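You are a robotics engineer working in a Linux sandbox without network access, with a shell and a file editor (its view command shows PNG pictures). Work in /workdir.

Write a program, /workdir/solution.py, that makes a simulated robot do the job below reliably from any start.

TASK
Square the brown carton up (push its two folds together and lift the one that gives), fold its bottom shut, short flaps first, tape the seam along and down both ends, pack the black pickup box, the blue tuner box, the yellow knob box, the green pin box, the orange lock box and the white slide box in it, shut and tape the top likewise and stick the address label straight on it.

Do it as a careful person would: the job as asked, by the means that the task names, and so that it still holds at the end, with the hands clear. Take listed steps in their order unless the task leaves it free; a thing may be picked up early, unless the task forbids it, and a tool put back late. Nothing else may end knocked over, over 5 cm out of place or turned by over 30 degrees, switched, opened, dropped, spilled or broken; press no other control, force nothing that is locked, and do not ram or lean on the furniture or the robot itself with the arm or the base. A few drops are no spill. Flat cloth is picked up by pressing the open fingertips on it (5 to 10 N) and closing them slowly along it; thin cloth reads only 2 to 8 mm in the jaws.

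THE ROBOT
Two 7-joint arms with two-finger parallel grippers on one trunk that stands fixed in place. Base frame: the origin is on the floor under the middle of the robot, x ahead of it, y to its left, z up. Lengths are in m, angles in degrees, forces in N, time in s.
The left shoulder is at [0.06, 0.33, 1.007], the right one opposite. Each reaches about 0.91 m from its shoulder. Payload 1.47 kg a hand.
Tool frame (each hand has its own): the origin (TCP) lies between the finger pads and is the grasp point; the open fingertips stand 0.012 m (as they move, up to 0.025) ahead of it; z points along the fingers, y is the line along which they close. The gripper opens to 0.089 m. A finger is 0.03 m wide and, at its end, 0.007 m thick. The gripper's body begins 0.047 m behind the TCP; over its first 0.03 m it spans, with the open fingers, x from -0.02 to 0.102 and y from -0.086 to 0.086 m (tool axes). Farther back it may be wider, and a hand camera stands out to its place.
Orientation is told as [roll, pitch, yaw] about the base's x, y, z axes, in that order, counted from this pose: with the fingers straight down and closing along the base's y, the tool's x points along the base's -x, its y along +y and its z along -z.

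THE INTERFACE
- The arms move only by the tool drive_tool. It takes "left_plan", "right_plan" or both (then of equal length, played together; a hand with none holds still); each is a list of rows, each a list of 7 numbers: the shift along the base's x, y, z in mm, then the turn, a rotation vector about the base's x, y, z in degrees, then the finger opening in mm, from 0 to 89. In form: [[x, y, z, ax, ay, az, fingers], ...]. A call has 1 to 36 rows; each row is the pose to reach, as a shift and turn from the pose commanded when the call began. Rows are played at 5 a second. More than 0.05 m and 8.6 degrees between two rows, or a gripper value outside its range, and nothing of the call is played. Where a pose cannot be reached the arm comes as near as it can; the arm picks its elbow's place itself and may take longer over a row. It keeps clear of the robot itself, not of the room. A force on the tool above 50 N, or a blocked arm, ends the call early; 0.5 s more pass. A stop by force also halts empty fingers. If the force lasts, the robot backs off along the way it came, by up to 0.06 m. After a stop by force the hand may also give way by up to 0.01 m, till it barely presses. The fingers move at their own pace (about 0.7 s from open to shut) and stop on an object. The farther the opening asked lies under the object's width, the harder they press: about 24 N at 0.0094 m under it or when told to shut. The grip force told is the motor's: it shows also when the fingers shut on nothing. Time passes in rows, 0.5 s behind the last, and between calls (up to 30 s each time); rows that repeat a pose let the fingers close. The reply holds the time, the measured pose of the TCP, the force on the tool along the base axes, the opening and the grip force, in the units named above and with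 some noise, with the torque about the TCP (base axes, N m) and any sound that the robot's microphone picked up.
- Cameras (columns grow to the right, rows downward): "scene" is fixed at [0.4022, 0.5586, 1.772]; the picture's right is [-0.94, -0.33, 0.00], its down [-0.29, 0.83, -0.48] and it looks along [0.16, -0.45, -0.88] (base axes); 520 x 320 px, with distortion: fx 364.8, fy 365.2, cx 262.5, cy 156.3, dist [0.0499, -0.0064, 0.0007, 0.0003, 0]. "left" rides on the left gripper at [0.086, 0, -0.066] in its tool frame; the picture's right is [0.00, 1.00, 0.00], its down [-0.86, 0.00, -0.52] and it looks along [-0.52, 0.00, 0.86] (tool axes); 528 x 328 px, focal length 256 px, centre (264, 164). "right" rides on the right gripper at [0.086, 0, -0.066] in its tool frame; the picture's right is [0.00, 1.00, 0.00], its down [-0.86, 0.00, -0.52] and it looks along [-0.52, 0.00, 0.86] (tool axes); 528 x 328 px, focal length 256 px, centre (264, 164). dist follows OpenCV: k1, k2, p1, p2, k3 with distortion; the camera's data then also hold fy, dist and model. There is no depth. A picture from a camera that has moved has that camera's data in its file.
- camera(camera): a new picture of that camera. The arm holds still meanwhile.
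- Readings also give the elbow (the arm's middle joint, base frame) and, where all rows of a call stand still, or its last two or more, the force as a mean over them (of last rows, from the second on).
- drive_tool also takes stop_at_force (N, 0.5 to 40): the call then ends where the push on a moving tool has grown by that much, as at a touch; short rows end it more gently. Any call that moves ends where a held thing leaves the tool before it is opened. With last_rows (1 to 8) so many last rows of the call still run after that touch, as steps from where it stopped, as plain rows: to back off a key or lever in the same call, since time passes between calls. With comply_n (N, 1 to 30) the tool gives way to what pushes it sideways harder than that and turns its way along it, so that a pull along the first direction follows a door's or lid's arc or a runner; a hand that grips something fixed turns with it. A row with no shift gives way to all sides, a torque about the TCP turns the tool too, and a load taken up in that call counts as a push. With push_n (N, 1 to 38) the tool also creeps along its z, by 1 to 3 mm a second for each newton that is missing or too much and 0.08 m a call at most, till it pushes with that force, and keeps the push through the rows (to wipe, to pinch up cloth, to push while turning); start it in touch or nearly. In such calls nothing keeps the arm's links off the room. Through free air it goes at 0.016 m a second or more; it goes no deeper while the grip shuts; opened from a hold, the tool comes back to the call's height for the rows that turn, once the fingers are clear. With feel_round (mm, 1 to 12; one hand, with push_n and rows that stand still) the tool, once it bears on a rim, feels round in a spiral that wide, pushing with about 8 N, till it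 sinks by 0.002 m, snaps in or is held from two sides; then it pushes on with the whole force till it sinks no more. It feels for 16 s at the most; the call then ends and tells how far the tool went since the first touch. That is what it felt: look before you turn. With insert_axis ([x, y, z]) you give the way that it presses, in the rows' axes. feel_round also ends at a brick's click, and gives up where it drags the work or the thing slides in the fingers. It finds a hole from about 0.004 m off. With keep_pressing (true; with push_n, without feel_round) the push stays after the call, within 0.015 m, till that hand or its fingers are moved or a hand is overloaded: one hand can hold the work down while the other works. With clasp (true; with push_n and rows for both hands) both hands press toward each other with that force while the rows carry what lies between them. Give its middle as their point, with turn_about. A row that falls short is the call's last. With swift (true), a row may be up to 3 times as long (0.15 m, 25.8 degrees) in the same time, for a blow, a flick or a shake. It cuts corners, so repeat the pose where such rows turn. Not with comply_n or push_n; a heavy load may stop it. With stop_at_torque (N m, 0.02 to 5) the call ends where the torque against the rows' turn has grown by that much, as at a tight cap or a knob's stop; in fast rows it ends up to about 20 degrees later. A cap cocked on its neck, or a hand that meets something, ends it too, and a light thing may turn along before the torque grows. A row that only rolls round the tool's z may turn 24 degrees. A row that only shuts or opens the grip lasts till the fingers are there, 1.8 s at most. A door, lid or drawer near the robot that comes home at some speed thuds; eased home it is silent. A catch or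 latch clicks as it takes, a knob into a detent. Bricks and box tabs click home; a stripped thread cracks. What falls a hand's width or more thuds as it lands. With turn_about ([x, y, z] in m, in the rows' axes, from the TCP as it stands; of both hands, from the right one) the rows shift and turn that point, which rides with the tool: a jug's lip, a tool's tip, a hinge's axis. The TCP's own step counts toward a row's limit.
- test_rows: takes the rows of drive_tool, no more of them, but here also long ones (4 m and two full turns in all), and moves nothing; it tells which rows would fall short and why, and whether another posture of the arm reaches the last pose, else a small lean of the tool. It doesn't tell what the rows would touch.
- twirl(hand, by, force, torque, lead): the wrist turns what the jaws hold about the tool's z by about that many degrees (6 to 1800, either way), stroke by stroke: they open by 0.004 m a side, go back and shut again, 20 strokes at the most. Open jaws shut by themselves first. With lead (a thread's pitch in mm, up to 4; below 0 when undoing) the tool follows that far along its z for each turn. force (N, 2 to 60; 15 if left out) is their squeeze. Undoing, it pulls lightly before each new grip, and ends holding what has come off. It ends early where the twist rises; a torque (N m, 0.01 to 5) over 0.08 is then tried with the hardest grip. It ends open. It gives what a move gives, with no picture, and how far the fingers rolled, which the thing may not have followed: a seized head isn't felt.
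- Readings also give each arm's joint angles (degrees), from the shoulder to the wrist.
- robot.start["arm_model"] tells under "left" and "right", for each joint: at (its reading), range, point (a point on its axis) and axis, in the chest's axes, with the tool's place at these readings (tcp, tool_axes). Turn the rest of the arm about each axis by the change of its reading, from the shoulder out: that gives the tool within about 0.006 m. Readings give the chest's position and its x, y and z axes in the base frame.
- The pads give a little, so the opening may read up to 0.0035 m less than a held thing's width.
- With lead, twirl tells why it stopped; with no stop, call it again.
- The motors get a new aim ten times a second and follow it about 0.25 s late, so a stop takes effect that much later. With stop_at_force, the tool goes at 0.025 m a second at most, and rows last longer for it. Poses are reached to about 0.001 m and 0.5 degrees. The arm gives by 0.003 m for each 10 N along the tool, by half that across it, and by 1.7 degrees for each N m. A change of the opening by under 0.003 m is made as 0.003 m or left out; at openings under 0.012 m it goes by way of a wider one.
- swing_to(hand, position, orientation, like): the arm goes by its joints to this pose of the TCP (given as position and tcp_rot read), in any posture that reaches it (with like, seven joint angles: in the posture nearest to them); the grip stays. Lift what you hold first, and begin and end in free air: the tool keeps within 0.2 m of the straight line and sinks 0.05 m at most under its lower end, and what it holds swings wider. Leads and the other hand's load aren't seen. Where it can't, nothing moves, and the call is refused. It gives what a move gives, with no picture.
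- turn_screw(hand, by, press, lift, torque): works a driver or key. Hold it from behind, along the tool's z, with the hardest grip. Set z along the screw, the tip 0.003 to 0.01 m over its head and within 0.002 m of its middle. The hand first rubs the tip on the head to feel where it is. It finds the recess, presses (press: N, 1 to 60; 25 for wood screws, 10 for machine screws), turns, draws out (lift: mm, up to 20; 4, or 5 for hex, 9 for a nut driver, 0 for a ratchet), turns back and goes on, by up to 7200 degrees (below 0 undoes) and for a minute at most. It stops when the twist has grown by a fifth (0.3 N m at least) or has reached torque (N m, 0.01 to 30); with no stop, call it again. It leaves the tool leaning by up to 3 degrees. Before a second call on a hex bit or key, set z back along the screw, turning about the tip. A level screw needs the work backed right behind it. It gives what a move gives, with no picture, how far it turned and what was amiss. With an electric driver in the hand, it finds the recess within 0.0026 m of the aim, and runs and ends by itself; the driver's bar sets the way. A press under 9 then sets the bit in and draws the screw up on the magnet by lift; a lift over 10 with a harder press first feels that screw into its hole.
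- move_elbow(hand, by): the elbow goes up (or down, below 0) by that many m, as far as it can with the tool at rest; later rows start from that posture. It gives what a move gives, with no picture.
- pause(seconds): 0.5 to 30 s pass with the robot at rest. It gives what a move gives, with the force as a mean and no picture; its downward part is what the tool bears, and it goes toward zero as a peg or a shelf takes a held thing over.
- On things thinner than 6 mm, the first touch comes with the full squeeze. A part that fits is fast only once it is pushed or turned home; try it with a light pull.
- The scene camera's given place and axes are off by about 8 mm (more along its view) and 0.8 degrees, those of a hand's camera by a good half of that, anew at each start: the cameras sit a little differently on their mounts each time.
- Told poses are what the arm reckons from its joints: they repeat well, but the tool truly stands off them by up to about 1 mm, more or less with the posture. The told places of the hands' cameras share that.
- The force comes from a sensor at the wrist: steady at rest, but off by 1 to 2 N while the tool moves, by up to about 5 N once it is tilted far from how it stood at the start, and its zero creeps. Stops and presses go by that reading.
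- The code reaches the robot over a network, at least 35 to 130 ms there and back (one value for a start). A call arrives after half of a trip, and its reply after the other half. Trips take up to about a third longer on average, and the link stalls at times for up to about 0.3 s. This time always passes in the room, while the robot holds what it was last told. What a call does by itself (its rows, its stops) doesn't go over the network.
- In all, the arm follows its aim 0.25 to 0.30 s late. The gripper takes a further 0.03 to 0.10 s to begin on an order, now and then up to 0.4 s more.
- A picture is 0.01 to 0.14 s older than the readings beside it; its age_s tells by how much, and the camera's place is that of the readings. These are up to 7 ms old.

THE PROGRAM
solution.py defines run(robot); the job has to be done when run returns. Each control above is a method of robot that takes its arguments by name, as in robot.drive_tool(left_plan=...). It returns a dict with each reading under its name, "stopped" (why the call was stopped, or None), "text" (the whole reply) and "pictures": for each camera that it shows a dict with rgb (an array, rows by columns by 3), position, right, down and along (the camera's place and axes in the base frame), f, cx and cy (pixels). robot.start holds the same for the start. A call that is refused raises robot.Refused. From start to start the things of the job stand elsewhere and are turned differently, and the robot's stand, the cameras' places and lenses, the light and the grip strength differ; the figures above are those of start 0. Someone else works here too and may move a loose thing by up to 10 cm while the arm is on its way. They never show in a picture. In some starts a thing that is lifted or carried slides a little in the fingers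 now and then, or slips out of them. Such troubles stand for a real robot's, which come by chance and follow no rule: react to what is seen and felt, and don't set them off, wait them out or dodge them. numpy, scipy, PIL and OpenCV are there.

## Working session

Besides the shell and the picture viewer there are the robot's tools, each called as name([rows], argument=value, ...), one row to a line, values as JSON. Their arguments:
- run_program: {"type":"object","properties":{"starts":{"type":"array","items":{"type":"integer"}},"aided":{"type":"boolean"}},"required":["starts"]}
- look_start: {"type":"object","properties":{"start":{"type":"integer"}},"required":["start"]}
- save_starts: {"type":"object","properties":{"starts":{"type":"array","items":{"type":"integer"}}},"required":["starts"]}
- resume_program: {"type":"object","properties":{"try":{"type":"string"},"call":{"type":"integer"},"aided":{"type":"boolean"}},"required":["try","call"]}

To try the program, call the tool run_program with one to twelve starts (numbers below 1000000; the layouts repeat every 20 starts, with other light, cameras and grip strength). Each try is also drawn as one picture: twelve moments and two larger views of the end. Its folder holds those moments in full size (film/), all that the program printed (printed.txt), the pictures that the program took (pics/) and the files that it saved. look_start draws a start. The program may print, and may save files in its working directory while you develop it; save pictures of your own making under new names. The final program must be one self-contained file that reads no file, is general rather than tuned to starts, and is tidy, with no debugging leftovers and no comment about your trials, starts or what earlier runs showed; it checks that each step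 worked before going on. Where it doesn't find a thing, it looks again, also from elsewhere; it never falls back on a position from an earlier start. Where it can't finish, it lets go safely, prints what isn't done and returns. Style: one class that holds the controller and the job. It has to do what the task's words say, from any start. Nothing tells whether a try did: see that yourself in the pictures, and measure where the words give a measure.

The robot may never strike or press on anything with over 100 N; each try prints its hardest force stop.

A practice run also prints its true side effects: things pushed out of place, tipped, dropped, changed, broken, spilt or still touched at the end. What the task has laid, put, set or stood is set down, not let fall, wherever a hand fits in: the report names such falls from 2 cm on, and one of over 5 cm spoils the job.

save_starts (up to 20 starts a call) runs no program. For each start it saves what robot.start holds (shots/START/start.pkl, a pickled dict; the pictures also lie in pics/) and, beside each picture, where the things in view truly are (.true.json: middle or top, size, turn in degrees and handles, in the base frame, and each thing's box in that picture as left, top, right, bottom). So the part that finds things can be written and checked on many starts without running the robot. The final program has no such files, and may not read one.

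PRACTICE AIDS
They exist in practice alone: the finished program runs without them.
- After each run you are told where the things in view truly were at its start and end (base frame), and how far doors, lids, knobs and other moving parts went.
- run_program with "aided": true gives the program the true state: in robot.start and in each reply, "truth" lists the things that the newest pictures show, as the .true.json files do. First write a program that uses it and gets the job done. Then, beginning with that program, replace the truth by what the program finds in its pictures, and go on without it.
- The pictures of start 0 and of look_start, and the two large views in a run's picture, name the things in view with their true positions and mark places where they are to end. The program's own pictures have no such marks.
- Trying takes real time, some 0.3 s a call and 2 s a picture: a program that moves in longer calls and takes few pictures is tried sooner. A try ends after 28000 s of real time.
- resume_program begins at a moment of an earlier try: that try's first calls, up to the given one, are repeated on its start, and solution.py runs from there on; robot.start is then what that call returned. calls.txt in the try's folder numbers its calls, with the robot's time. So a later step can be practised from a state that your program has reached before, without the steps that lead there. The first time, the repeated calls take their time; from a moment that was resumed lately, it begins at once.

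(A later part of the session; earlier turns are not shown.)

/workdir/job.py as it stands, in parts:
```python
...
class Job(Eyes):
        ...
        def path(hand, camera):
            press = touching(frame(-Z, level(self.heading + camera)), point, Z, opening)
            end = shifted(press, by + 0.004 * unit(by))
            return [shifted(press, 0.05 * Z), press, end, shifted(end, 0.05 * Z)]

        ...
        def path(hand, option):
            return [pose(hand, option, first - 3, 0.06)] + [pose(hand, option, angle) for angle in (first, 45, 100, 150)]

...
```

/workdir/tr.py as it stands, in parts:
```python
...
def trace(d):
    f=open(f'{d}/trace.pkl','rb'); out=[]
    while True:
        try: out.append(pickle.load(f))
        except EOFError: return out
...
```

```bash
cd /workdir && ls -l --time-style=full-iso runs/102_start108 | awk '{print $7, $9, $5}' | sort | tail -22; for s in 109 114 112; do echo == $s; grep -a "carton \[" runs/102_start$s/log.txt | sed -n 1,16p | cut -c1-170; done; cat shadow.py | head -150
```

```text
12:34:25.252864166 look094.pkl 769233
12:34:25.256350791 snap26.pkl 10510
12:34:31.641732976 look095.pkl 561300
12:34:43.001720464 look096.pkl 742141
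12:34:48.576562332 look097.pkl 235479
12:35:01.792320064 look098.pkl 260504
12:35:29.732073357 snap27.pkl 10489
12:35:31.776317753 look099.pkl 251433
12:35:35.025719915 look100.pkl 261161
12:35:40.054145048 look101.pkl 263258
12:35:58.890188856 look102.pkl 558696
12:36:07.904196918 look103.pkl 784611
12:36:07.906102021 snap28.pkl 10530
12:36:14.686246634 look104.pkl 831658
12:36:29.153027461 snap29.pkl 10952
12:36:44.029628239 look105.pkl 753169
13:21:57.117049168 look106.pkl 797173
13:40:14.700568273 pics 20480
13:40:14.704750026 trace.pkl 1886179
13:40:15.177098633 look107.pkl 803336
13:40:15.178968915 snap30.pkl 10923
13:40:15.288750054 log.txt 17937
== 109
#58 t=63 BAD d1 carton [0.53 1.  ] [ 619 -227  -88    2   -4   -1    1    5    1    0] err [ 2  1  3  0 -4  0  1  5] 
#67 t=103  d2 carton [0.65 1.  ] [ 616 -227  -90    3   -3    3    2   -3    1    0] err [-2  1  0  1 -3  0  2 -3] 
#94 t=152  d4 carton [0.62 1.   0.2  0.62] [ 615 -210  -90   36    0    4   -1   -2    1    0] err [-1  2  0  1  0  4 -1 -2] 
#135 t=224  d6 carton [0.52 1.   0.34 0.52] [ 601 -194  -55   90   -2    1    1   -4    0    0] err [ 1  0  1 -1 -2  1  0 -3] 
#156 t=262  d8 carton [0.57 1.  ] [ 601 -191  -55   92   83   89    1   -4    0    0] err [ 0  1  0  0 -2  0  0 -3] 
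#181 t=298  d10 carton [0.63 1.  ] [ 602 -189  -54   90   85   89   47   48    0    0] err [ 1  2  0  0 -2  0 -1  1] 
#253 t=404  d19 carton [0.55 1.  ] [ 602 -191  -54   90   90   90   90   90    0    0] err [ 1  1  1 -1  0  0  1  1] 
#278 t=442  d21 carton [0.63 1.  ] [ 603 -187   34   92   90   90   90   90    0    0] err [2 2 0 1 0 0 1 1] 
#300 t=477  d23 carton [0.59 1.  ] [ 600 -189  -57   91   90   90   90   90    0    0] err [1 2 0 0 0 0 1 1] 
#371 t=584  d32 carton [0.49 1.  ] [ 600 -191  -57   90   90   90   90   90    0    0] err [ 1  1  0 -1  0  0  1  1] 
#403 t=629  d34 carton [0.64 1.   0.09 0.64] [ 626 -190  -90   90   -1    0    8   -2    1    1] err [-1  2  1  0 -1  0  6 -3] 
#438 t=682  d36 carton [0.51 1.   0.09 0.51] [ 597 -246  -57   90    2   -5    1   -3    0    1] err [ 0  3  0  1  2 -4 -1 -4] 
== 114
#63 t=67  d1 carton [0.56 1.  ] [ 475 -305  -79    3    0    1    0    0    1    0] err [-2  1  0  1  0  1  0  0] 
#72 t=106  d2 carton [0.58 1.  ] [ 476 -307  -79    3    0    1    3    2    1    0] err [-1 -1  0  1  0  1  3  2] 
#97 t=137  d4 carton [0.61 1.  ] [ 476 -285  -79    3    0    3   -1    0    1    0] err [ 0  0  0  1  0  3 -1  0] 
#131 t=192  d6 carton [0.58 1.   0.19 0.58] [ 473 -270  -79   35    2    1    0    0    1    0] err [-1  1  0  1  2  1  0  0] 
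#169 t=257  d8 carton [0.49 1.   0.3  0.49] [ 449 -250  -72   93    0   -1    4   -5    0    0] err [-1  0  0  1  0 -1  3 -4] 
#195 t=302  d10 carton [0.57 1.  ] [ 449 -248  -72   91   88   89    2   -5    0    0] err [-1  0  0  1  3  0  1 -4] 
#219 t=336  d12 carton [0.63 1.  ] [ 450 -248  -71   88   85   88   46   47    0    0] err [ 0  0  0  0 -2 -1 -2  1] 
#287 t=437  d21 carton [0.57 1.  ] [ 450 -246  -70   89   90   90   90   90    0    0] err [0 1 0 0 0 0 2 2] 
#308 t=472  d23 carton [0.6 1. ] [ 454 -244   19   89   90   90   90   90    0    0] err [-1  0  0  0  0  0  2  2] 
#328 t=505  d25 carton [0.57 1.  ] [ 452 -245  -69   89   90   90   90   90    0    0] err [0 1 0 0 0 0 2 2] 
#391 t=597  d33 carton [0.51 1.  ] [ 452 -246  -69   89   90   90   90   90    0    0] err [0 0 0 0 0 0 2 2] 
#435 t=668  d37 carton [0.5 1. ] [ 452 -245  -69   90   90   90   90   90    0    0] err [0 1 0 1 0 0 2 2] 
#477 t=728  d39 carton [0.62 1.   0.14 0.62] [ 478 -246  -91   91    1   -1    2   -1    1    1] err [-1  0  0  0  1 -1  0 -1] 
#512 t=779  d41 carton [0.44 1.   0.2  0.44] [ 448 -304  -72   92    3   -2    6   -2    0    1] err [ 0 -1  0  1  3 -2  5 -4] resid 6
#547 t=837  d43 carton [0.56 1.  ] [ 455 -302  -72   92    2    0  -47  -45    0    1] err [ 1  0  0  1  2  0  3 -4] resid 6
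#614 t=951  d51 carton [0.47 1.  ] [ 447 -304  -72   91   -1    0  -52  -37    0    1] err [-2  0  1  0 -1  0 -2  4] resid 6
== 112
#63 t=68  d1 carton [0.6 1. ] [ 605 -368  -82    2    0    0    7    0    1    0] err [ 1 -2 -1  0  0  0  7  0] 
#72 t=106  d2 carton [0.55 1.  ] [ 604 -366  -81    2   -2    2    1   -2    1    0] err [ 0  1  0  0 -2  0  1 -2] 
#101 t=158  d4 carton [0.58 1.   0.18 0.58] [ 602 -351  -81   35    0    2    3   -1    1    0] err [ 0  0  0  0  0  2  3 -1] 
#159 t=256  d9 carton [0.48 1.   0.28 0.48] [ 564 -297  -60   93    1    2    0    2    0    0] err [ 1  0  0 -1  1  2 -1  2] 
#183 t=298  d11 carton [0.5 1. ] [ 563 -294  -59   90   83   92    0    1    0    0] err [ 2  0  0  0 -2  1 -1  2] 
#210 t=339  d13 carton [0.55 1.  ] [ 564 -293  -58   89   83   93   48   48    0    0] err [ 1  0  0 -1 -3  2 -1  1] 
#282 t=445  d22 carton [0.56 1.  ] [ 564 -293  -58   90   90   90   90   90    0    0] err [ 1 -1  0  0  0 -1  0  0] 
#303 t=479  d24 carton [0.54 1.  ] [ 559 -295   31   90   90   90   90   90    0    0] err [ 2  1  0  0  0 -1  0  0] 
#324 t=512  d26 carton [0.51 1.  ] [ 562 -295  -60   89   90   90   90   90    0    0] err [ 2 -1  0 -1 -1  0  0  0] 
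#392 t=617  d35 carton [0.46 1.  ] [ 563 -295  -60   89   90   90   90   90    0    0] err [ 2 -1  0 -1 -1  0  0  0] 
#426 t=664  d37 carton [0.58 1.   0.11 0.58] [ 588 -294  -90   90    0   -1    3    0    1    1] err [ 0  2  0  0  0 -1  0 -1] 
#462 t=723  d39 carton [0.47 1.   0.14 0.47] [ 559 -297  -60   90    1   -2    2    0    0    1] err [ 0  0 -1  0  1 -2  1  0] 
#492 t=776  d41 carton [0.56 1.  ] [ 560 -297  -59   90    0   -1  -44  -45    0    1] err [ 0 -1  0  0  0 -1  0 -1] 
#743 t=1196  d73 carton [0.59 1.  ] [ 561 -299  -59   90   89   89  -45  -46    0    1] err [ 1 -1  0  0  1  2  0 -1] 
#767 t=1235  d75 carton [0.58 1.  ] [ 562 -298  -59   89   86   87   48   48    0    1] err [ 1  0  0 -1 -2  1  0  1] 
#811 t=1297  d79 carton [0.57 1.  ] [ 561 -296  -59   89   86   88   49   53    0    1] err [ 2  0  0 -1 -2  1 -3  1] 
"""Dev harness: runs the job on its own vision, logs it against the truth (if aided) and dumps the pictures."""
import sys,pickle,time,traceback,builtins; sys.path.insert(0,'/workdir')
from job import *
from dev import Dev,BOXNAMES
import eyes
np.set_printoptions(linewidth=200,suppress=True)
class Tap:
    def __init__(s,robot): s.r=robot; s.start=robot.start if 'left_position' in robot.start else robot.pause(seconds=.5); s.Refused=robot.Refused; s.n=0; s.raw=[]; s.trace=open('trace.pkl','wb')
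    def __getattr__(s,k):
        def f(**a):
            s.n+=1
            try: r=getattr(s.r,k)(**a)
            except s.Refused as e: pickle.dump((s.n,k,a,str(e)),s.trace); raise
            pickle.dump((s.n,k,a,{q:v for q,v in r.items() if q not in('pictures','truth')}),s.trace); s.trace.flush()
            if k=='camera': s.raw.append(r)
            return r
        return f
class Shadow(Dev,Job):
    quiet=False; dump=0; known={}
    def run(s,first=0): s.first=first; s.k=-1; Job.run(s)
    def insist(s,what,step):
        names=[w for w,_ in s.steps()]; s.k=names.index(what,getattr(s,'k',-1)+1) if what in names else 99
        if s.k<s.first: return True
        s.say('STEP',s.k,what); pickle.dump((s.robot.n,{k:v for k,v in s.__dict__.items() if k not in('robot','reply','lastP','lastpics','infos')}),open(f'snap{s.k:02}.pkl','wb'))
        if s.k<99 and s.k>=getattr(s,'last_step',99): raise KeyboardInterrupt
        ok=Job.insist(s,what,step)
        if not ok: s.gave_up=what
        return ok
    def end_views(s,tag):
        path=lambda h,o:[view_pose(s.on_carton(SIDE[h]*.08,0,.02),o[0],s.heading+90+SIDE[h]*o[1],o[2],o[3])]
        s.enter(path,{h:[(d,a,e,r) for d,a,e in ((.22,70,35),(.22,55,45),(.2,45,50)) for r in (0,90,-90,180)] for h in HANDS})
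        for p in s.pictures(*HANDS): cv2.imwrite(f"view_{tag}_{p['camera']}.png",p['rgb'][:,:,::-1])
        T=s.truth_of(s.lastpics); s.say('label z',T.get('address label',{}).get('centre'),'flaps',[round(t['now']) for n,t in T.items() if 'flap' in n])
    def lay_on_side(s):
        if not s.lying and not getattr(s,'viewed',0): s.viewed=1; s.end_views('bottom')
        Job.lay_on_side(s)
    def finish(s):
        if not hasattr(s,'gave_up'): s.end_views('top')
        Job.finish(s)
    def recover(s): s.mishaps=getattr(s,'mishaps',0)+1; s.say('RECOVER'); Job.recover(s)
    def refind_gun(s):
        r=Job.refind_gun(s); return s.gun_report('regun',s.lastpics,r)
    def carton_is_there(s):
        ok=Job.carton_is_there(s); P=s.lastpics; t,res=s.true_carton(P,s.state); s.keep('there',P,true=t)
        s.say('BAD'*(not ok),f'd{s.dump} there',ok,np.round(s.scores,2),'' if t is None else f'true off {((t-s.state)[:8]*[1000,1000,1,1,1,1,1,1]).round().astype(int)}'); return ok
    def say(s,*a): print(f"#{s.robot.n} t={s.reply['clock']:.0f}",*a,flush=True)
    def pictures(s,*cams):
        arms=np.vstack([s.body(h)[0] for h in HANDS]); s.robot.raw=[]; P=Job.pictures(s,*cams)
        for p,r in zip(P,s.robot.raw):
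            d=r['pictures'][p['camera']]; p['truth']={t['name']:t for t in r.get('truth',[])}
            p['raw']=dict({k:v for k,v in d.items() if k!='rgb'},camera=p['camera'],arms=arms,truth=p['truth'],png=cv2.imencode('.png',d['rgb'])[1])
        s.lastpics=P; return P
    def truth_of(s,P):
        T={}
        for p in P: T.update(p['truth'])
        s.known={**s.known,**T}; return T
    def keep(s,kind,P,**info):
        if getattr(s,'lastP',None) is not P: s.dump+=1; s.lastP=P; s.infos=[]
        s.infos.append(dict(kind=kind,blocks=dict(s.blocks),panels=getattr(s,'panels',None),state=getattr(s,'state',None),**info))
        pickle.dump(dict(clock=s.reply['clock'],infos=s.infos,cameras=s.cameras,pictures=[p['raw'] for p in P]),open(f'look{s.dump:03}.pkl','wb'))
    def report(s,what,P,r,t,period,**info):
        s.keep(what.split()[0],P,true=t,found=r,**info)
        err='NONE' if r is None else '' if t is None else f"err {(1000*(r[0]-t[0])).round(1)} {wrap(r[1]-t[1],period):.1f}"
        bad=r is None or (t is not None and (np.linalg.norm(r[0]-t[0])>.005 or abs(wrap(r[1]-t[1],period))>4))
        s.say('BAD'*int(bad),f'd{s.dump}',what,np.round(s.scores,2),err,'' if r is None else f'at {r[0][:2].round(3)} {r[1]:.0f}'); return r
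    def true(s,P,name,turned=0):
        t=s.truth_of(P).get(name)
        if t and t.get('tilt',0)>4: s.say('TILTED',name,t['tilt'])
        return t and (vec(*t['centre']),t['yaw']+turned)
    def find_label(s,P,*a): return s.report('label',P,Job.find_label(s,P,*a),s.true(P,'address label',90),180,args=a)
    def gun_report(s,what,P,r,**k): s.report(what,P,r and (r[0],heading_of(r[1][:,0])),s.true(P,'red tape gun'),360,**k); return r
    def find_gun(s,P,*a): return s.gun_report('gun',P,Job.find_gun(s,P,*a),args=a)
    def find_fallen_gun(s,P,*a):
        r=s.gun_report('fallen',P,Job.find_fallen_gun(s,P,*a),args=a); r and s.say('ZYX',Rotation.from_matrix(r[1]).as_euler('ZYX',degrees=True).round()); return r
    def find_box(s,n,P,*a): return s.report('box '+n,P,Job.find_box(s,n,P,*a),s.true(P,BOXNAMES[n]),180,name=n,args=a)
    def box_is_at(s,n,P,block,slack):
        ok=Job.box_is_at(s,n,P,block,slack); s.report(f'is_at {n} {ok}'+' BAD'*(not ok),P,block,s.true(P,BOXNAMES[n]),180,name=n,args=(block,slack)); return ok
    def find_gun_seat(s):
        r=Job.find_gun_seat(s); P=s.lastpics; t=s.truth_of(P).get('red tape gun'); p,R,_=s.measured('right'); s.keep('seat',P,true=t,pose=s.measured('right'))
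        if r is not None: at,ax=gun_seats(r[None])
        s.say('BAD'*(r is None),f'd{s.dump} seat',np.round(s.scores,2),r is not None and (r*[1000,1000,1000,1]).round(1),'w',s.width('right'),t and r is not None and f"err {(1000*(-ax[0].T@at[0]-R.T@(vec(*t['centre'])-p))).round(1)}"); return r
    def true_carton(s,P,st):
        r=[s.true_carton1(P,st,k) for k in (0,1)]; return min(r,key=lambda r:r[1]+(abs(wrap(r[0][2]-st[2]))>90)*99 if r[0] is not None else 0)
    def true_carton1(s,P,st,turned):
        T=s.truth_of(P); swap=st[9]; end='top' if swap else 'bottom'; other='bottom' if swap else 'top'
        W=['left','right','back','front'] if swap else ['left','right','front','back']
        if turned: W=[W[1],W[0],W[3],W[2]]
        names=[f'brown carton {w} wall'.replace(' front wall','') for w in W]+[f'brown carton {w} {e} flap' for e in (end,other) for w in W]
        seen=[k for k,n in enumerate(names) if n in T]; st=st.copy()
        if len(seen)<2: return None,0
        for k in range(4):
            if names[4+k] in T: st[4+k]=T[names[4+k]]['now']
        for w,f in (('left',1),('right',1),('back',-1)):
            if f'brown carton {w} wall' in T:
                a=T[f'brown carton {w} wall']['now']; a=a if f>0 else 180-a; st[3]=180-a if swap else a
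        r=least_squares(lambda v:(carton_slabs(vec(*v,*st[3:])[None])[0][0][seen]-[T[names[k]]['centre'] for k in seen]).ravel(),st[:3],x_scale=[.01,.01,1]); st[:3]=r.x
        return st,1000*abs(r.fun).max()
    def find_carton(s,P,guesses,reach):
        r=Job.find_carton(s,P,guesses,reach); t,res=s.true_carton(P,guesses[-1] if r is None else r); k=vec(1000,1000,1,1,1,1,1,1,1,1)
        s.keep('carton',P,true=t,found=r,args=(guesses,reach))
        bad=r is None or res>8 or (t is not None and (abs(r-t)*k>[4,4,2,4,12,12,12,12,1,1]).any())
        s.say('BAD'*int(bad),f'd{s.dump} carton',np.round(s.scores,2),'NONE' if r is None else (r*k).round().astype(int),'' if t is None else f"err {((r-t)*k)[:8].round().astype(int) if r is not None else (t*k).round()}",f'resid {res:.0f}'*int(res>4)); return r
def main(robot,cls=Shadow,job=lambda s:s.run()):
    out=sys.stdout; sys.stdout=open('log.txt','w',buffering=1); s=cls(Tap(robot)); t=time.time()
    try: job(s); end='gave up at '+s.gave_up if hasattr(s,'gave_up') else 'finished'
    except KeyboardInterrupt: end='paused'
    except Exception as e: traceback.print_exc(file=sys.stdout); end=f'FAILED {e!r}'
    s.say(end); sys.stdout=out; print(end,f"mishaps {getattr(s,'mishaps',0)} call {s.robot.n} t={s.reply['clock']:.0f} real {time.time()-t:.0f} cpu {time.process_time():.0f}")

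def resume(robot,snap,last=99,cls=Shadow):
    def job(s):
        n,d=pickle.load(open(snap,'rb')); k=d['k']; [d.pop(x,0) for x in ('last_step','gave_up','mishaps')]; s.__dict__.update(d); s.k=k-1; s.robot.n+=n; [setattr(s,g,(v[0],turn(Z,v[1]))) for g in ('gun','gun_place') for v in [getattr(s,g)] if v and np.ndim(v[1])==0]; s.last_step=last; s.run(k)
    main(robot,cls,job)
```

```bash
cd /workdir && python - <<'EOF'
import cv2,numpy as np
rows=[]
for s in (114,112):
    rows.append(np.hstack([cv2.imread(f'runs/102_start{s}/view_bottom_{h}.png') for h in ('left','right')]))
cv2.imwrite('m.png',np.vstack(rows))
EOF
grep -a -A14 "STEP 5 " runs/102_start114/log.txt | cut -c1-220; echo; grep -a -A12 "STEP 5 " runs/102_start112/log.txt | cut -c1-220; for s in 100 103 105 109 112 114 116; do ls -l --time-style=full-iso runs/102_start$s/log.txt | awk '{print $7,$9}'; done
```

```text
#219 t=336 STEP 5 tape the bottom from one end
   look: [(25, 50, 180)] cost 0.3 L 0.0 R 0.3 gap 282
#223 t=341  d13 gun [0.73] err [-0.   0.7  0. ] 0.2 at [ 0.508 -0.579] -3
   tape_half: [(30, 1), 0] cost 1.4 L 0.4 R 0.9 gap 55
#236 t=356  d14 there True [0.68 0.68] true off [ 0  0  0  0  2  1  2 -1]
#240 t=362  d15 regun [0.64] err [-0.9  1.1  0. ] 0.5 at [ 0.507 -0.579] -3
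#245 t=373  d16 seat [0.61] [ 1.4 -0.1 -2.5 -0.5] w 22.0 err [ 0.5 -0.3 -2. ]
[123,18 d12 5N*] [123,42 d12 4N*] rips 2
[75,64 d1 8N*] [52,64 d1 7N*] [30,64 d1 8N*] [7,64 d1 8N*] [-15,64 d1 7N*] rips 5
   flaps push [ 0.2  0.2 -0.2]
#261 t=396 STEP 6 put the tape gun back
#263 t=398  d17 seat [0.58] [ 1.2 -0.7 -2.8 -0.1] w 22.0 err [ 0.8 -1.1 -2.5]
   text: ['heard: snap']
#265 t=400  d18 seat [0.66] [ 1.2 -0.6 -3.4 -0.3] w 22.0 err [ 1.  -0.6 -2.8]
#267 t=408  d19 seat [0.64] [ 1.3 -0.2 -2.8  0.3] w 22.0 err [ 1.4 -0.2 -2.7]

#210 t=339 STEP 5 tape the bottom from one end
   look: [(25, 50, 90)] cost 0.2 L 0.0 R 0.2 gap 289
#215 t=345  d14 gun [0.64] err [1.7 2.4 0. ] -0.7 at [ 0.662 -0.65 ] 6
   tape_half: [(30, 1), 0] cost 1.3 L 0.4 R 0.8 gap 55
#228 t=360  d15 there True [0.6 0.6] true off [-1  0  0  1  3 -2  1 -1]
#235 t=370  d16 regun [0.69] err [0.5 1.9 0. ] -0.5 at [ 0.66 -0.65] 7
#240 t=381  d17 seat [0.56] [ 2.2  0.  -0.5 -0.8] w 22.1 err [-0.5  0.5  0.2]
[123,18 d13 4N*] [123,42 d13 5N*] rips 2
[75,64 d6 7N*] [52,64 d6 7N*] [30,64 d6 7N*] [7,64 d6 7N*] [-15,64 d6 7N*] rips 5
   flaps push [0.  0.1 0.2]
#257 t=405 STEP 6 put the tape gun back
#259 t=407  d18 seat [0.6] [ 2.4 -0.6 -0.1 -0.4] w 22.1 err [-1.4 -0.1  0.6]
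   text: ['heard: snap']
12:41:31.010877344 runs/102_start100/log.txt
12:40:00.974227159 runs/102_start103/log.txt
12:24:43.760533418 runs/102_start105/log.txt
12:23:06.079593050 runs/102_start109/log.txt
12:38:18.272572357 runs/102_start112/log.txt
12:59:06.660632038 runs/102_start114/log.txt
12:45:31.152941163 runs/102_start116/log.txt
```

View /workdir/m.png

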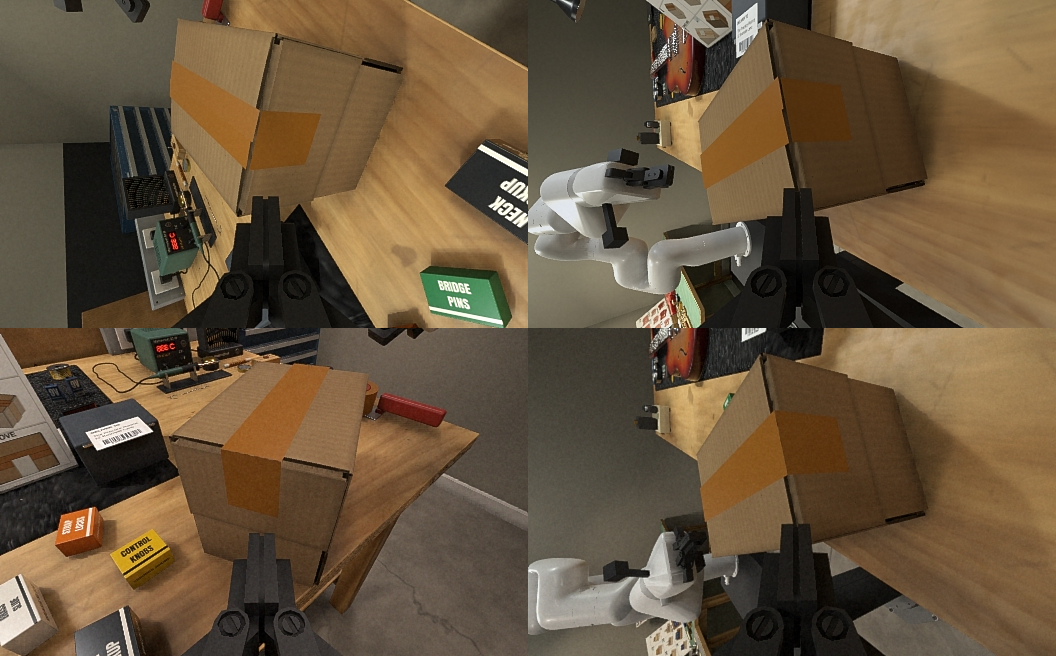

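```bash
cd /workdir && cat tr.py; python tr.py 102_start114 236 262 | cut -c1-200; python tr.py 102_start112 228 256 | cut -c1-200
```

```text
import pickle,glob,sys; from core import *
np.set_printoptions(linewidth=220,suppress=True)
def trace(d):
    f=open(f'{d}/trace.pkl','rb'); out=[]
    while True:
        try: out.append(pickle.load(f))
        except EOFError: return out
def swings(pattern):
    for d in sorted(glob.glob(pattern)):
        last=None
        for n,k,a,r in trace(d):
            if k=='swing_to' and last: h=a['hand']; yield d,n,h,vec(*last[h+'_joint angles']),vec(*a['like']),r if isinstance(r,str) else vec(*r[h+'_joint angles']),vec(*last[HANDS[h=='left']+'_joint angles']),last
            if isinstance(r,dict) and 'left_joint angles' in r: last=r
```

```bash
cd /workdir && cat > /tmp/t.py <<'EOF'
from tr import *
import sys
for d,a,b in (('runs/102_start114',200,262),('runs/102_start112',192,256)):
    print(d)
    for n,k,arg,r in trace(d):
        if a<=n<=b and isinstance(r,dict) and k in('drive_tool','pause'):
            print(n,k[:5],[h[0] for h in HANDS if h+'_plan' in arg],'L z %.1f'%(1000*r['left_position'][2]),vec(*r['left_ft_force']).round(1),'R z %.1f'%(1000*r['right_position'][2]),vec(*r['right_ft_force']).round(1))
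EOF
PYTHONPATH=.:$PYTHONPATH python /tmp/t.py
```

```text
runs/102_start114
202 drive ['l', 'r'] L z 1121.7 [-0.2 -0.5 -0.2] R z 1131.7 [-0.4  0.   0.3]
206 drive ['l', 'r'] L z 1076.4 [ 0.2 -0.5 -0.4] R z 1077.0 [-0.3 -0.2  0.1]
207 drive ['l', 'r'] L z 1040.5 [2.7 1.9 4.5] R z 1039.7 [-4.6 -0.4  7. ]
208 pause [] L z 1039.7 [2.9 1.6 3.6] R z 1038.8 [-4.  -0.2  6.3]
209 drive ['l', 'r'] L z 1071.1 [ 0.1 -0.7 -0.8] R z 1070.7 [-0.5 -0.1  0.1]
210 drive ['l', 'r'] L z 1140.5 [ 0.2 -1.1 -1.6] R z 1139.8 [-0.3 -0.6  0.2]
216 drive ['l', 'r'] L z 1199.5 [ 0.1 -0.9 -0.9] R z 1233.6 [-0.6  0.1  0.1]
221 drive ['r'] L z 1199.5 [-0.1 -0.8 -0.7] R z 1117.5 [-0.5 -0.2  0.6]
233 drive ['l', 'r'] L z 1118.9 [-0.1 -0.5 -0.8] R z 979.7 [-0.7 -0.7  0.5]
237 drive ['l'] L z 1088.6 [-0.4 -0.6 -0.6] R z 979.7 [-0.7 -0.7  0.5]
238 drive ['l'] L z 1047.3 [0.1 0.2 8.5] R z 979.8 [-0.7 -0.7  0.5]
239 drive ['l'] L z 1046.1 [ 0.1 -0.9  8.7] R z 979.8 [-0.7 -0.7  0.5]
241 drive ['r'] L z 1045.7 [-0.3 -0.5  8.3] R z 879.5 [-0.3  0.1  0.6]
242 drive ['r'] L z 1045.6 [ 0.2 -1.1  8.1] R z 879.7 [-0.3 -1.   0.4]
243 drive ['r'] L z 1045.4 [ 0.2 -1.1  8. ] R z 899.7 [-0.6 -0.5 -4. ]
244 drive ['r'] L z 1045.1 [-0.1  0.3  7.6] R z 1152.7 [-0.1 -0.3 -4.2]
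246 drive ['r'] L z 1045.1 [-0.2  0.2  7.4] R z 1152.4 [-0.2 -0.7 -3.6]
247 drive ['r'] L z 1045.1 [-0.2  0.4  7.5] R z 1152.2 [-0.3 -0.6 -3.7]
248 drive ['r'] L z 1045.1 [-0.4  0.7  7.5] R z 1152.0 [ 0.2 -2.5 -3.4]
249 drive ['r'] L z 1045.1 [-0.6  0.9  7.9] R z 1152.9 [ 0.3 -4.4 -3.6]
250 drive ['r'] L z 1045.1 [-0.6  1.1  7.7] R z 1153.0 [ 1.  -5.1 -3.4]
251 drive ['r'] L z 1045.0 [-0.9  1.9  7.7] R z 1177.1 [ 0.9 -4.9 -3.9]
252 drive ['r'] L z 1045.0 [-1.4  2.4  7.9] R z 1201.3 [ 0.8 -4.7 -4.3]
253 drive ['r'] L z 1045.0 [-1.2  2.7  7.9] R z 1201.5 [ 1.3 -5.  -4.2]
254 drive ['r'] L z 1044.8 [0.  0.7 7.2] R z 1225.8 [-0.4 -0.8  1. ]
255 drive ['r'] L z 1044.2 [-0.2  0.4  6.6] R z 1224.5 [-0.2 -1.2  3. ]
256 drive ['r'] L z 1043.4 [-0.1  0.   5.9] R z 1223.8 [ 0.1 -1.1  3.5]
257 drive ['r'] L z 1043.4 [-0.2  0.   6. ] R z 1223.6 [-0.1 -1.3  3.2]
258 drive ['r'] L z 1043.4 [-0.2  0.1  5.7] R z 1223.3 [-0.1 -1.2  3.3]
259 drive ['r'] L z 1043.4 [-0.2  0.2  5.7] R z 1223.6 [-0.4 -1.2  3.6]
260 drive ['r'] L z 1043.4 [-0.2 -0.1  5.9] R z 1223.5 [-0.4 -1.2  3.1]
261 drive ['l', 'r'] L z 1052.9 [-0.2 -0.4 -0.8] R z 1235.0 [-0.5 -0.5 -3.8]
262 pause [] L z 1052.9 [-0.1 -0.5 -0.7] R z 1235.0 [-0.4 -0.5 -3.9]
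runs/102_start112
195 drive ['l', 'r'] L z 1078.6 [-0.1  0.5  0.3] R z 1075.6 [ 0.3  0.5 -0.3]
196 drive ['l', 'r'] L z 1041.2 [1.6 3.3 5.2] R z 1038.4 [-3.  -2.   5.8]
197 pause [] L z 1040.8 [1.8 3.  5.1] R z 1037.9 [-2.4 -1.9  5.1]
198 drive ['l', 'r'] L z 1071.8 [-0.4  0.8  0.7] R z 1067.0 [ 0.4  0.5 -0.4]
199 drive ['l', 'r'] L z 1142.8 [-0.3  0.6  0.6] R z 1137.2 [ 0.2  0.5 -0.6]
207 drive ['l', 'r'] L z 1199.8 [0.  0.3 0.5] R z 1233.8 [ 0.4  0.5 -0.5]
213 drive ['r'] L z 1199.8 [-0.1  0.2  0.4] R z 1082.5 [ 0.2  0.  -0.3]
225 drive ['l', 'r'] L z 1118.8 [-0.3  0.7  0.5] R z 979.8 [ 0.4  0.3 -0.3]
229 drive ['l'] L z 1089.5 [-0.3  0.5  0.4] R z 979.7 [ 0.4  0.4 -0.3]
230 drive ['l'] L z 1048.7 [-0.8  1.7  9.4] R z 979.9 [ 0.4  0.3 -0.1]
231 drive ['l'] L z 1047.5 [-0.8  1.6  9.5] R z 979.9 [ 0.4  0.3 -0.3]
232 drive ['l'] L z 1045.7 [ 0.3 -0.4  9.3] R z 979.8 [ 0.4  0.4 -0.3]
233 drive ['l'] L z 1042.7 [-0.7  1.5  9.3] R z 979.9 [ 0.4  0.3 -0.2]
234 drive ['l'] L z 1042.1 [ 0.   0.3 10.6] R z 979.9 [ 0.5  0.4 -0.3]
236 drive ['r'] L z 1042.1 [-0.1  0.1 10.6] R z 879.4 [ 0.3  0.7 -0.2]
237 drive ['r'] L z 1042.0 [-0.2  0.2 10.6] R z 879.6 [ 0.5  0.7 -0.2]
238 drive ['r'] L z 1042.0 [-0.6  0.7 11. ] R z 898.9 [ 0.7  0.5 -4.4]
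239 drive ['r'] L z 1042.0 [-0.3  0.2 10.6] R z 1153.0 [ 0.2  0.6 -4.2]
241 drive ['r'] L z 1042.0 [ 0.2 -0.5 10.5] R z 1150.7 [ 0.1  0.6 -4.4]
242 drive ['r'] L z 1042.0 [-0.3  0.2 10.8] R z 1150.6 [ 0.3  0.7 -4.3]
243 drive ['r'] L z 1042.0 [-0.6  0.5 10.7] R z 1150.8 [ 1.8 -1.4 -4.1]
244 drive ['r'] L z 1042.0 [-0.5  0.5 10.9] R z 1151.3 [ 1.9 -2.4 -3.9]
245 drive ['r'] L z 1041.9 [-1.8  2.  11.6] R z 1151.3 [ 2.8 -3.5 -4.8]
246 drive ['r'] L z 1042.0 [-1.8  2.4 11.9] R z 1175.5 [ 2.5 -3.2 -4.6]
247 drive ['r'] L z 1042.0 [-2.   2.4 11.8] R z 1175.7 [ 2.7 -3.6 -4.7]
248 drive ['r'] L z 1041.9 [-2.1  2.5 11.9] R z 1200.0 [ 2.8 -3.4 -4.2]
249 drive ['r'] L z 1041.9 [-1.1  1.  11.6] R z 1222.1 [ 0.2  0.6 -4.1]
250 drive ['r'] L z 1041.9 [-1.   0.8 11.6] R z 1219.4 [ 0.7  0.4 -0.9]
251 drive ['r'] L z 1041.9 [-0.8  0.6 11.3] R z 1219.2 [ 0.4 -0.1  3. ]
252 drive ['r'] L z 1041.9 [-0.9  0.6 11.4] R z 1219.3 [ 0.7 -0.2  3.1]
253 drive ['r'] L z 1041.9 [-0.7  0.6 11.5] R z 1219.3 [ 0.8 -0.5  2.8]
254 drive ['r'] L z 1041.9 [-0.8  0.7 11.3] R z 1219.2 [ 0.9 -0.1  3. ]
255 drive ['r'] L z 1041.8 [-0.8  0.6 11.5] R z 1219.1 [ 1.  -0.2  3. ]
256 drive ['r'] L z 1041.8 [-0.9  0.8 11.5] R z 1219.3 [ 0.7 -0.1  3. ]
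```

```bash
cd /workdir && cat > /tmp/t.py <<'EOF'
from tr import *
import re,os
for d in sorted(glob.glob('runs/09*')+glob.glob('runs/10*')):
    if not os.path.exists(d+'/trace.pkl') or not os.path.exists(d+'/log.txt'): continue
    T={n:(k,a,r) for n,k,a,r in trace(d)}
    L=open(d+'/log.txt',errors='ignore').read()
    off=None
    for m in re.finditer(r'#(\d+) t=\d+ STEP (5|22) ',L):
        n=int(m.group(1)); seq=[]; 
        for i in range(n,n+45):
            if i not in T: continue
            k,a,r=T[i]
            if k=='drive_tool' and 'left_plan' in a and 'right_plan' not in a and isinstance(r,dict): seq.append((1000*r['left_position'][2],r['left_ft_force'][2]))
        if len(seq)>1: print(d[5:],m.group(2),' '.join(f'{z-seq[0][0]:.0f}:{f-seq[0][1]:.1f}' for z,f in seq[1:]))
EOF
PYTHONPATH=.:$PYTHONPATH python /tmp/t.py | tail -70
```

```text
090_start40 5 -42:8.6 -43:8.7 -46:8.7 -48:11.0
090_start47 5 -43:9.0 -44:9.1 -46:9.1 -49:9.2
090_start47 22 -12:-0.4 -14:3.0
090_start53 5 -42:9.0 -43:9.1 -46:9.4 50:-0.5
091_start53 5 -43:8.9 -43:8.7 -46:9.1 -47:10.4
092_start41 5 -41:8.8 -42:8.9 -45:9.1 -47:10.8
092_start44 5 -41:8.4 -43:8.6 -45:8.8 -47:11.4
092_start48 5 -42:8.7 -43:9.0 -46:8.8 -47:10.6
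092_start51 5 -40:9.0 -41:9.1 -43:9.0 -45:9.0 -46:9.9
092_start53 5 -43:8.4 -44:8.8 -46:8.8 -48:10.4 47:-0.4
092_start58 5 -43:9.1 -44:9.1 -47:9.1 -48:10.2
093_start41 5 -43:8.8 -44:8.8 -47:8.8 -48:10.7
093_start44 5 -41:8.2 -43:8.5 -46:8.8 -47:10.5
093_start44 22 -202:-0.1 -244:8.8 -245:8.9 -248:9.2
093_start45 5 -42:8.9 -43:8.8 -45:8.9 -46:10.8
093_start45 22 -203:0.1 -244:9.0 -245:9.0 -247:8.9 -250:10.3
093_start48 5 -42:8.5 -42:8.9 -45:9.1 -47:9.7
093_start48 22 -200:-0.1 -243:8.6 -244:8.9 -246:8.8 -249:10.1
093_start50 5 -43:8.7 -43:8.7 -46:8.9 -48:10.8
093_start50 22 -201:-0.1 -244:8.7 -245:9.0 -247:9.5
093_start51 5 -41:8.6 -42:9.3
093_start53 5 -42:8.9 -43:8.8 -45:9.1 -48:9.6 48:0.1
093_start53 22 -201:-0.3 -245:7.0 -245:8.9
093_start58 5 -41:8.4 -42:8.4 -45:8.8 -47:8.9 -48:11.8 48:-0.6
096_start41 5 -43:8.4 -44:9.1 -46:9.0 -48:10.2
096_start41 22 -202:0.6 -243:9.2 -245:9.4 -247:9.6 -250:9.6 -250:11.6
096_start42 5 -44:9.0 -45:9.0 -47:9.3
096_start42 22 -203:0.1 -245:9.1 -246:9.2 -248:8.9 -250:10.5
096_start43 5 -41:8.7 -42:8.8 -45:9.2
096_start43 22 -201:0.4 -244:9.4 -245:9.3 -247:9.5 -249:10.4
096_start46 5 -42:8.4 -43:8.9 -46:9.0 -47:9.5
096_start46 22 -202:0.1 -243:8.7 -245:9.0 -247:8.9 -249:10.4
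096_start48 5 -42:8.6 -43:9.0 -46:8.9 -47:10.6
096_start51 5 -41:8.9 -42:9.0 -45:8.9 -47:9.6
096_start51 22 -203:0.1 -243:9.4
096_start52 5 -40:8.2 -42:7.8 -46:9.0 -47:8.8 -48:10.6
096_start52 22 -201:0.0 -243:7.9 -244:8.6 -246:9.0 -249:9.6
096_start55 5 -41:8.7 -42:8.9 -45:9.0 -47:9.8
096_start55 22 -201:0.2 -243:8.7 -244:8.7 -247:9.1 -249:8.7 -250:11.2
096_start58 5 -43:8.8 -44:9.1 -46:8.8 -48:10.8 47:0.3
096_start58 22 -202:0.8 -243:9.0 -245:9.6 -247:9.7 -250:9.8 -250:12.1
097_start36 5 -42:9.1 -43:8.9 -46:9.0 -48:9.7 40:-0.1
097_start54 5 -43:9.3 46:0.1
097_start57 5 -42:8.9 -44:9.0 -46:8.8 -47:10.8 40:-0.2
097_start59 5 -43:9.0 -43:9.1 -46:9.2 43:0.1
102_start100 5 -42:8.9 -43:9.1 -46:9.1 -47:10.5
102_start100 22 -202:0.4 -245:8.8 -246:9.0 -248:9.4 -250:11.5 -154:0.5
102_start103 5 -43:9.1 -45:9.1 -47:8.9 -48:12.7
102_start103 22 -201:0.0 -244:8.9 -245:8.8 -248:9.1 -249:10.1
102_start105 5 -41:8.4 -42:8.5 -45:9.0 -48:9.5
102_start108 5 -40:9.0 -42:9.0 -44:9.2
102_start108 22 -201:0.3 -244:8.7 -244:8.7 -248:9.5
102_start109 5 -42:9.1 -44:9.2
102_start112 5 -41:9.0 -42:9.1 -44:8.9 -47:8.9 -47:10.2
102_start112 22 -202:-0.3 -243:8.2 -244:8.3 -248:8.9 -152:-0.6
102_start114 5 -41:9.1 -42:9.3
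102_start114 22 -202:0.3 -245:8.5 -246:9.1 -247:10.1
102_start116 5 -44:8.8 -45:8.8 -48:8.9 -48:11.5
102_start116 22 -202:-0.1 -246:8.7 -247:8.6 -250:9.3
```

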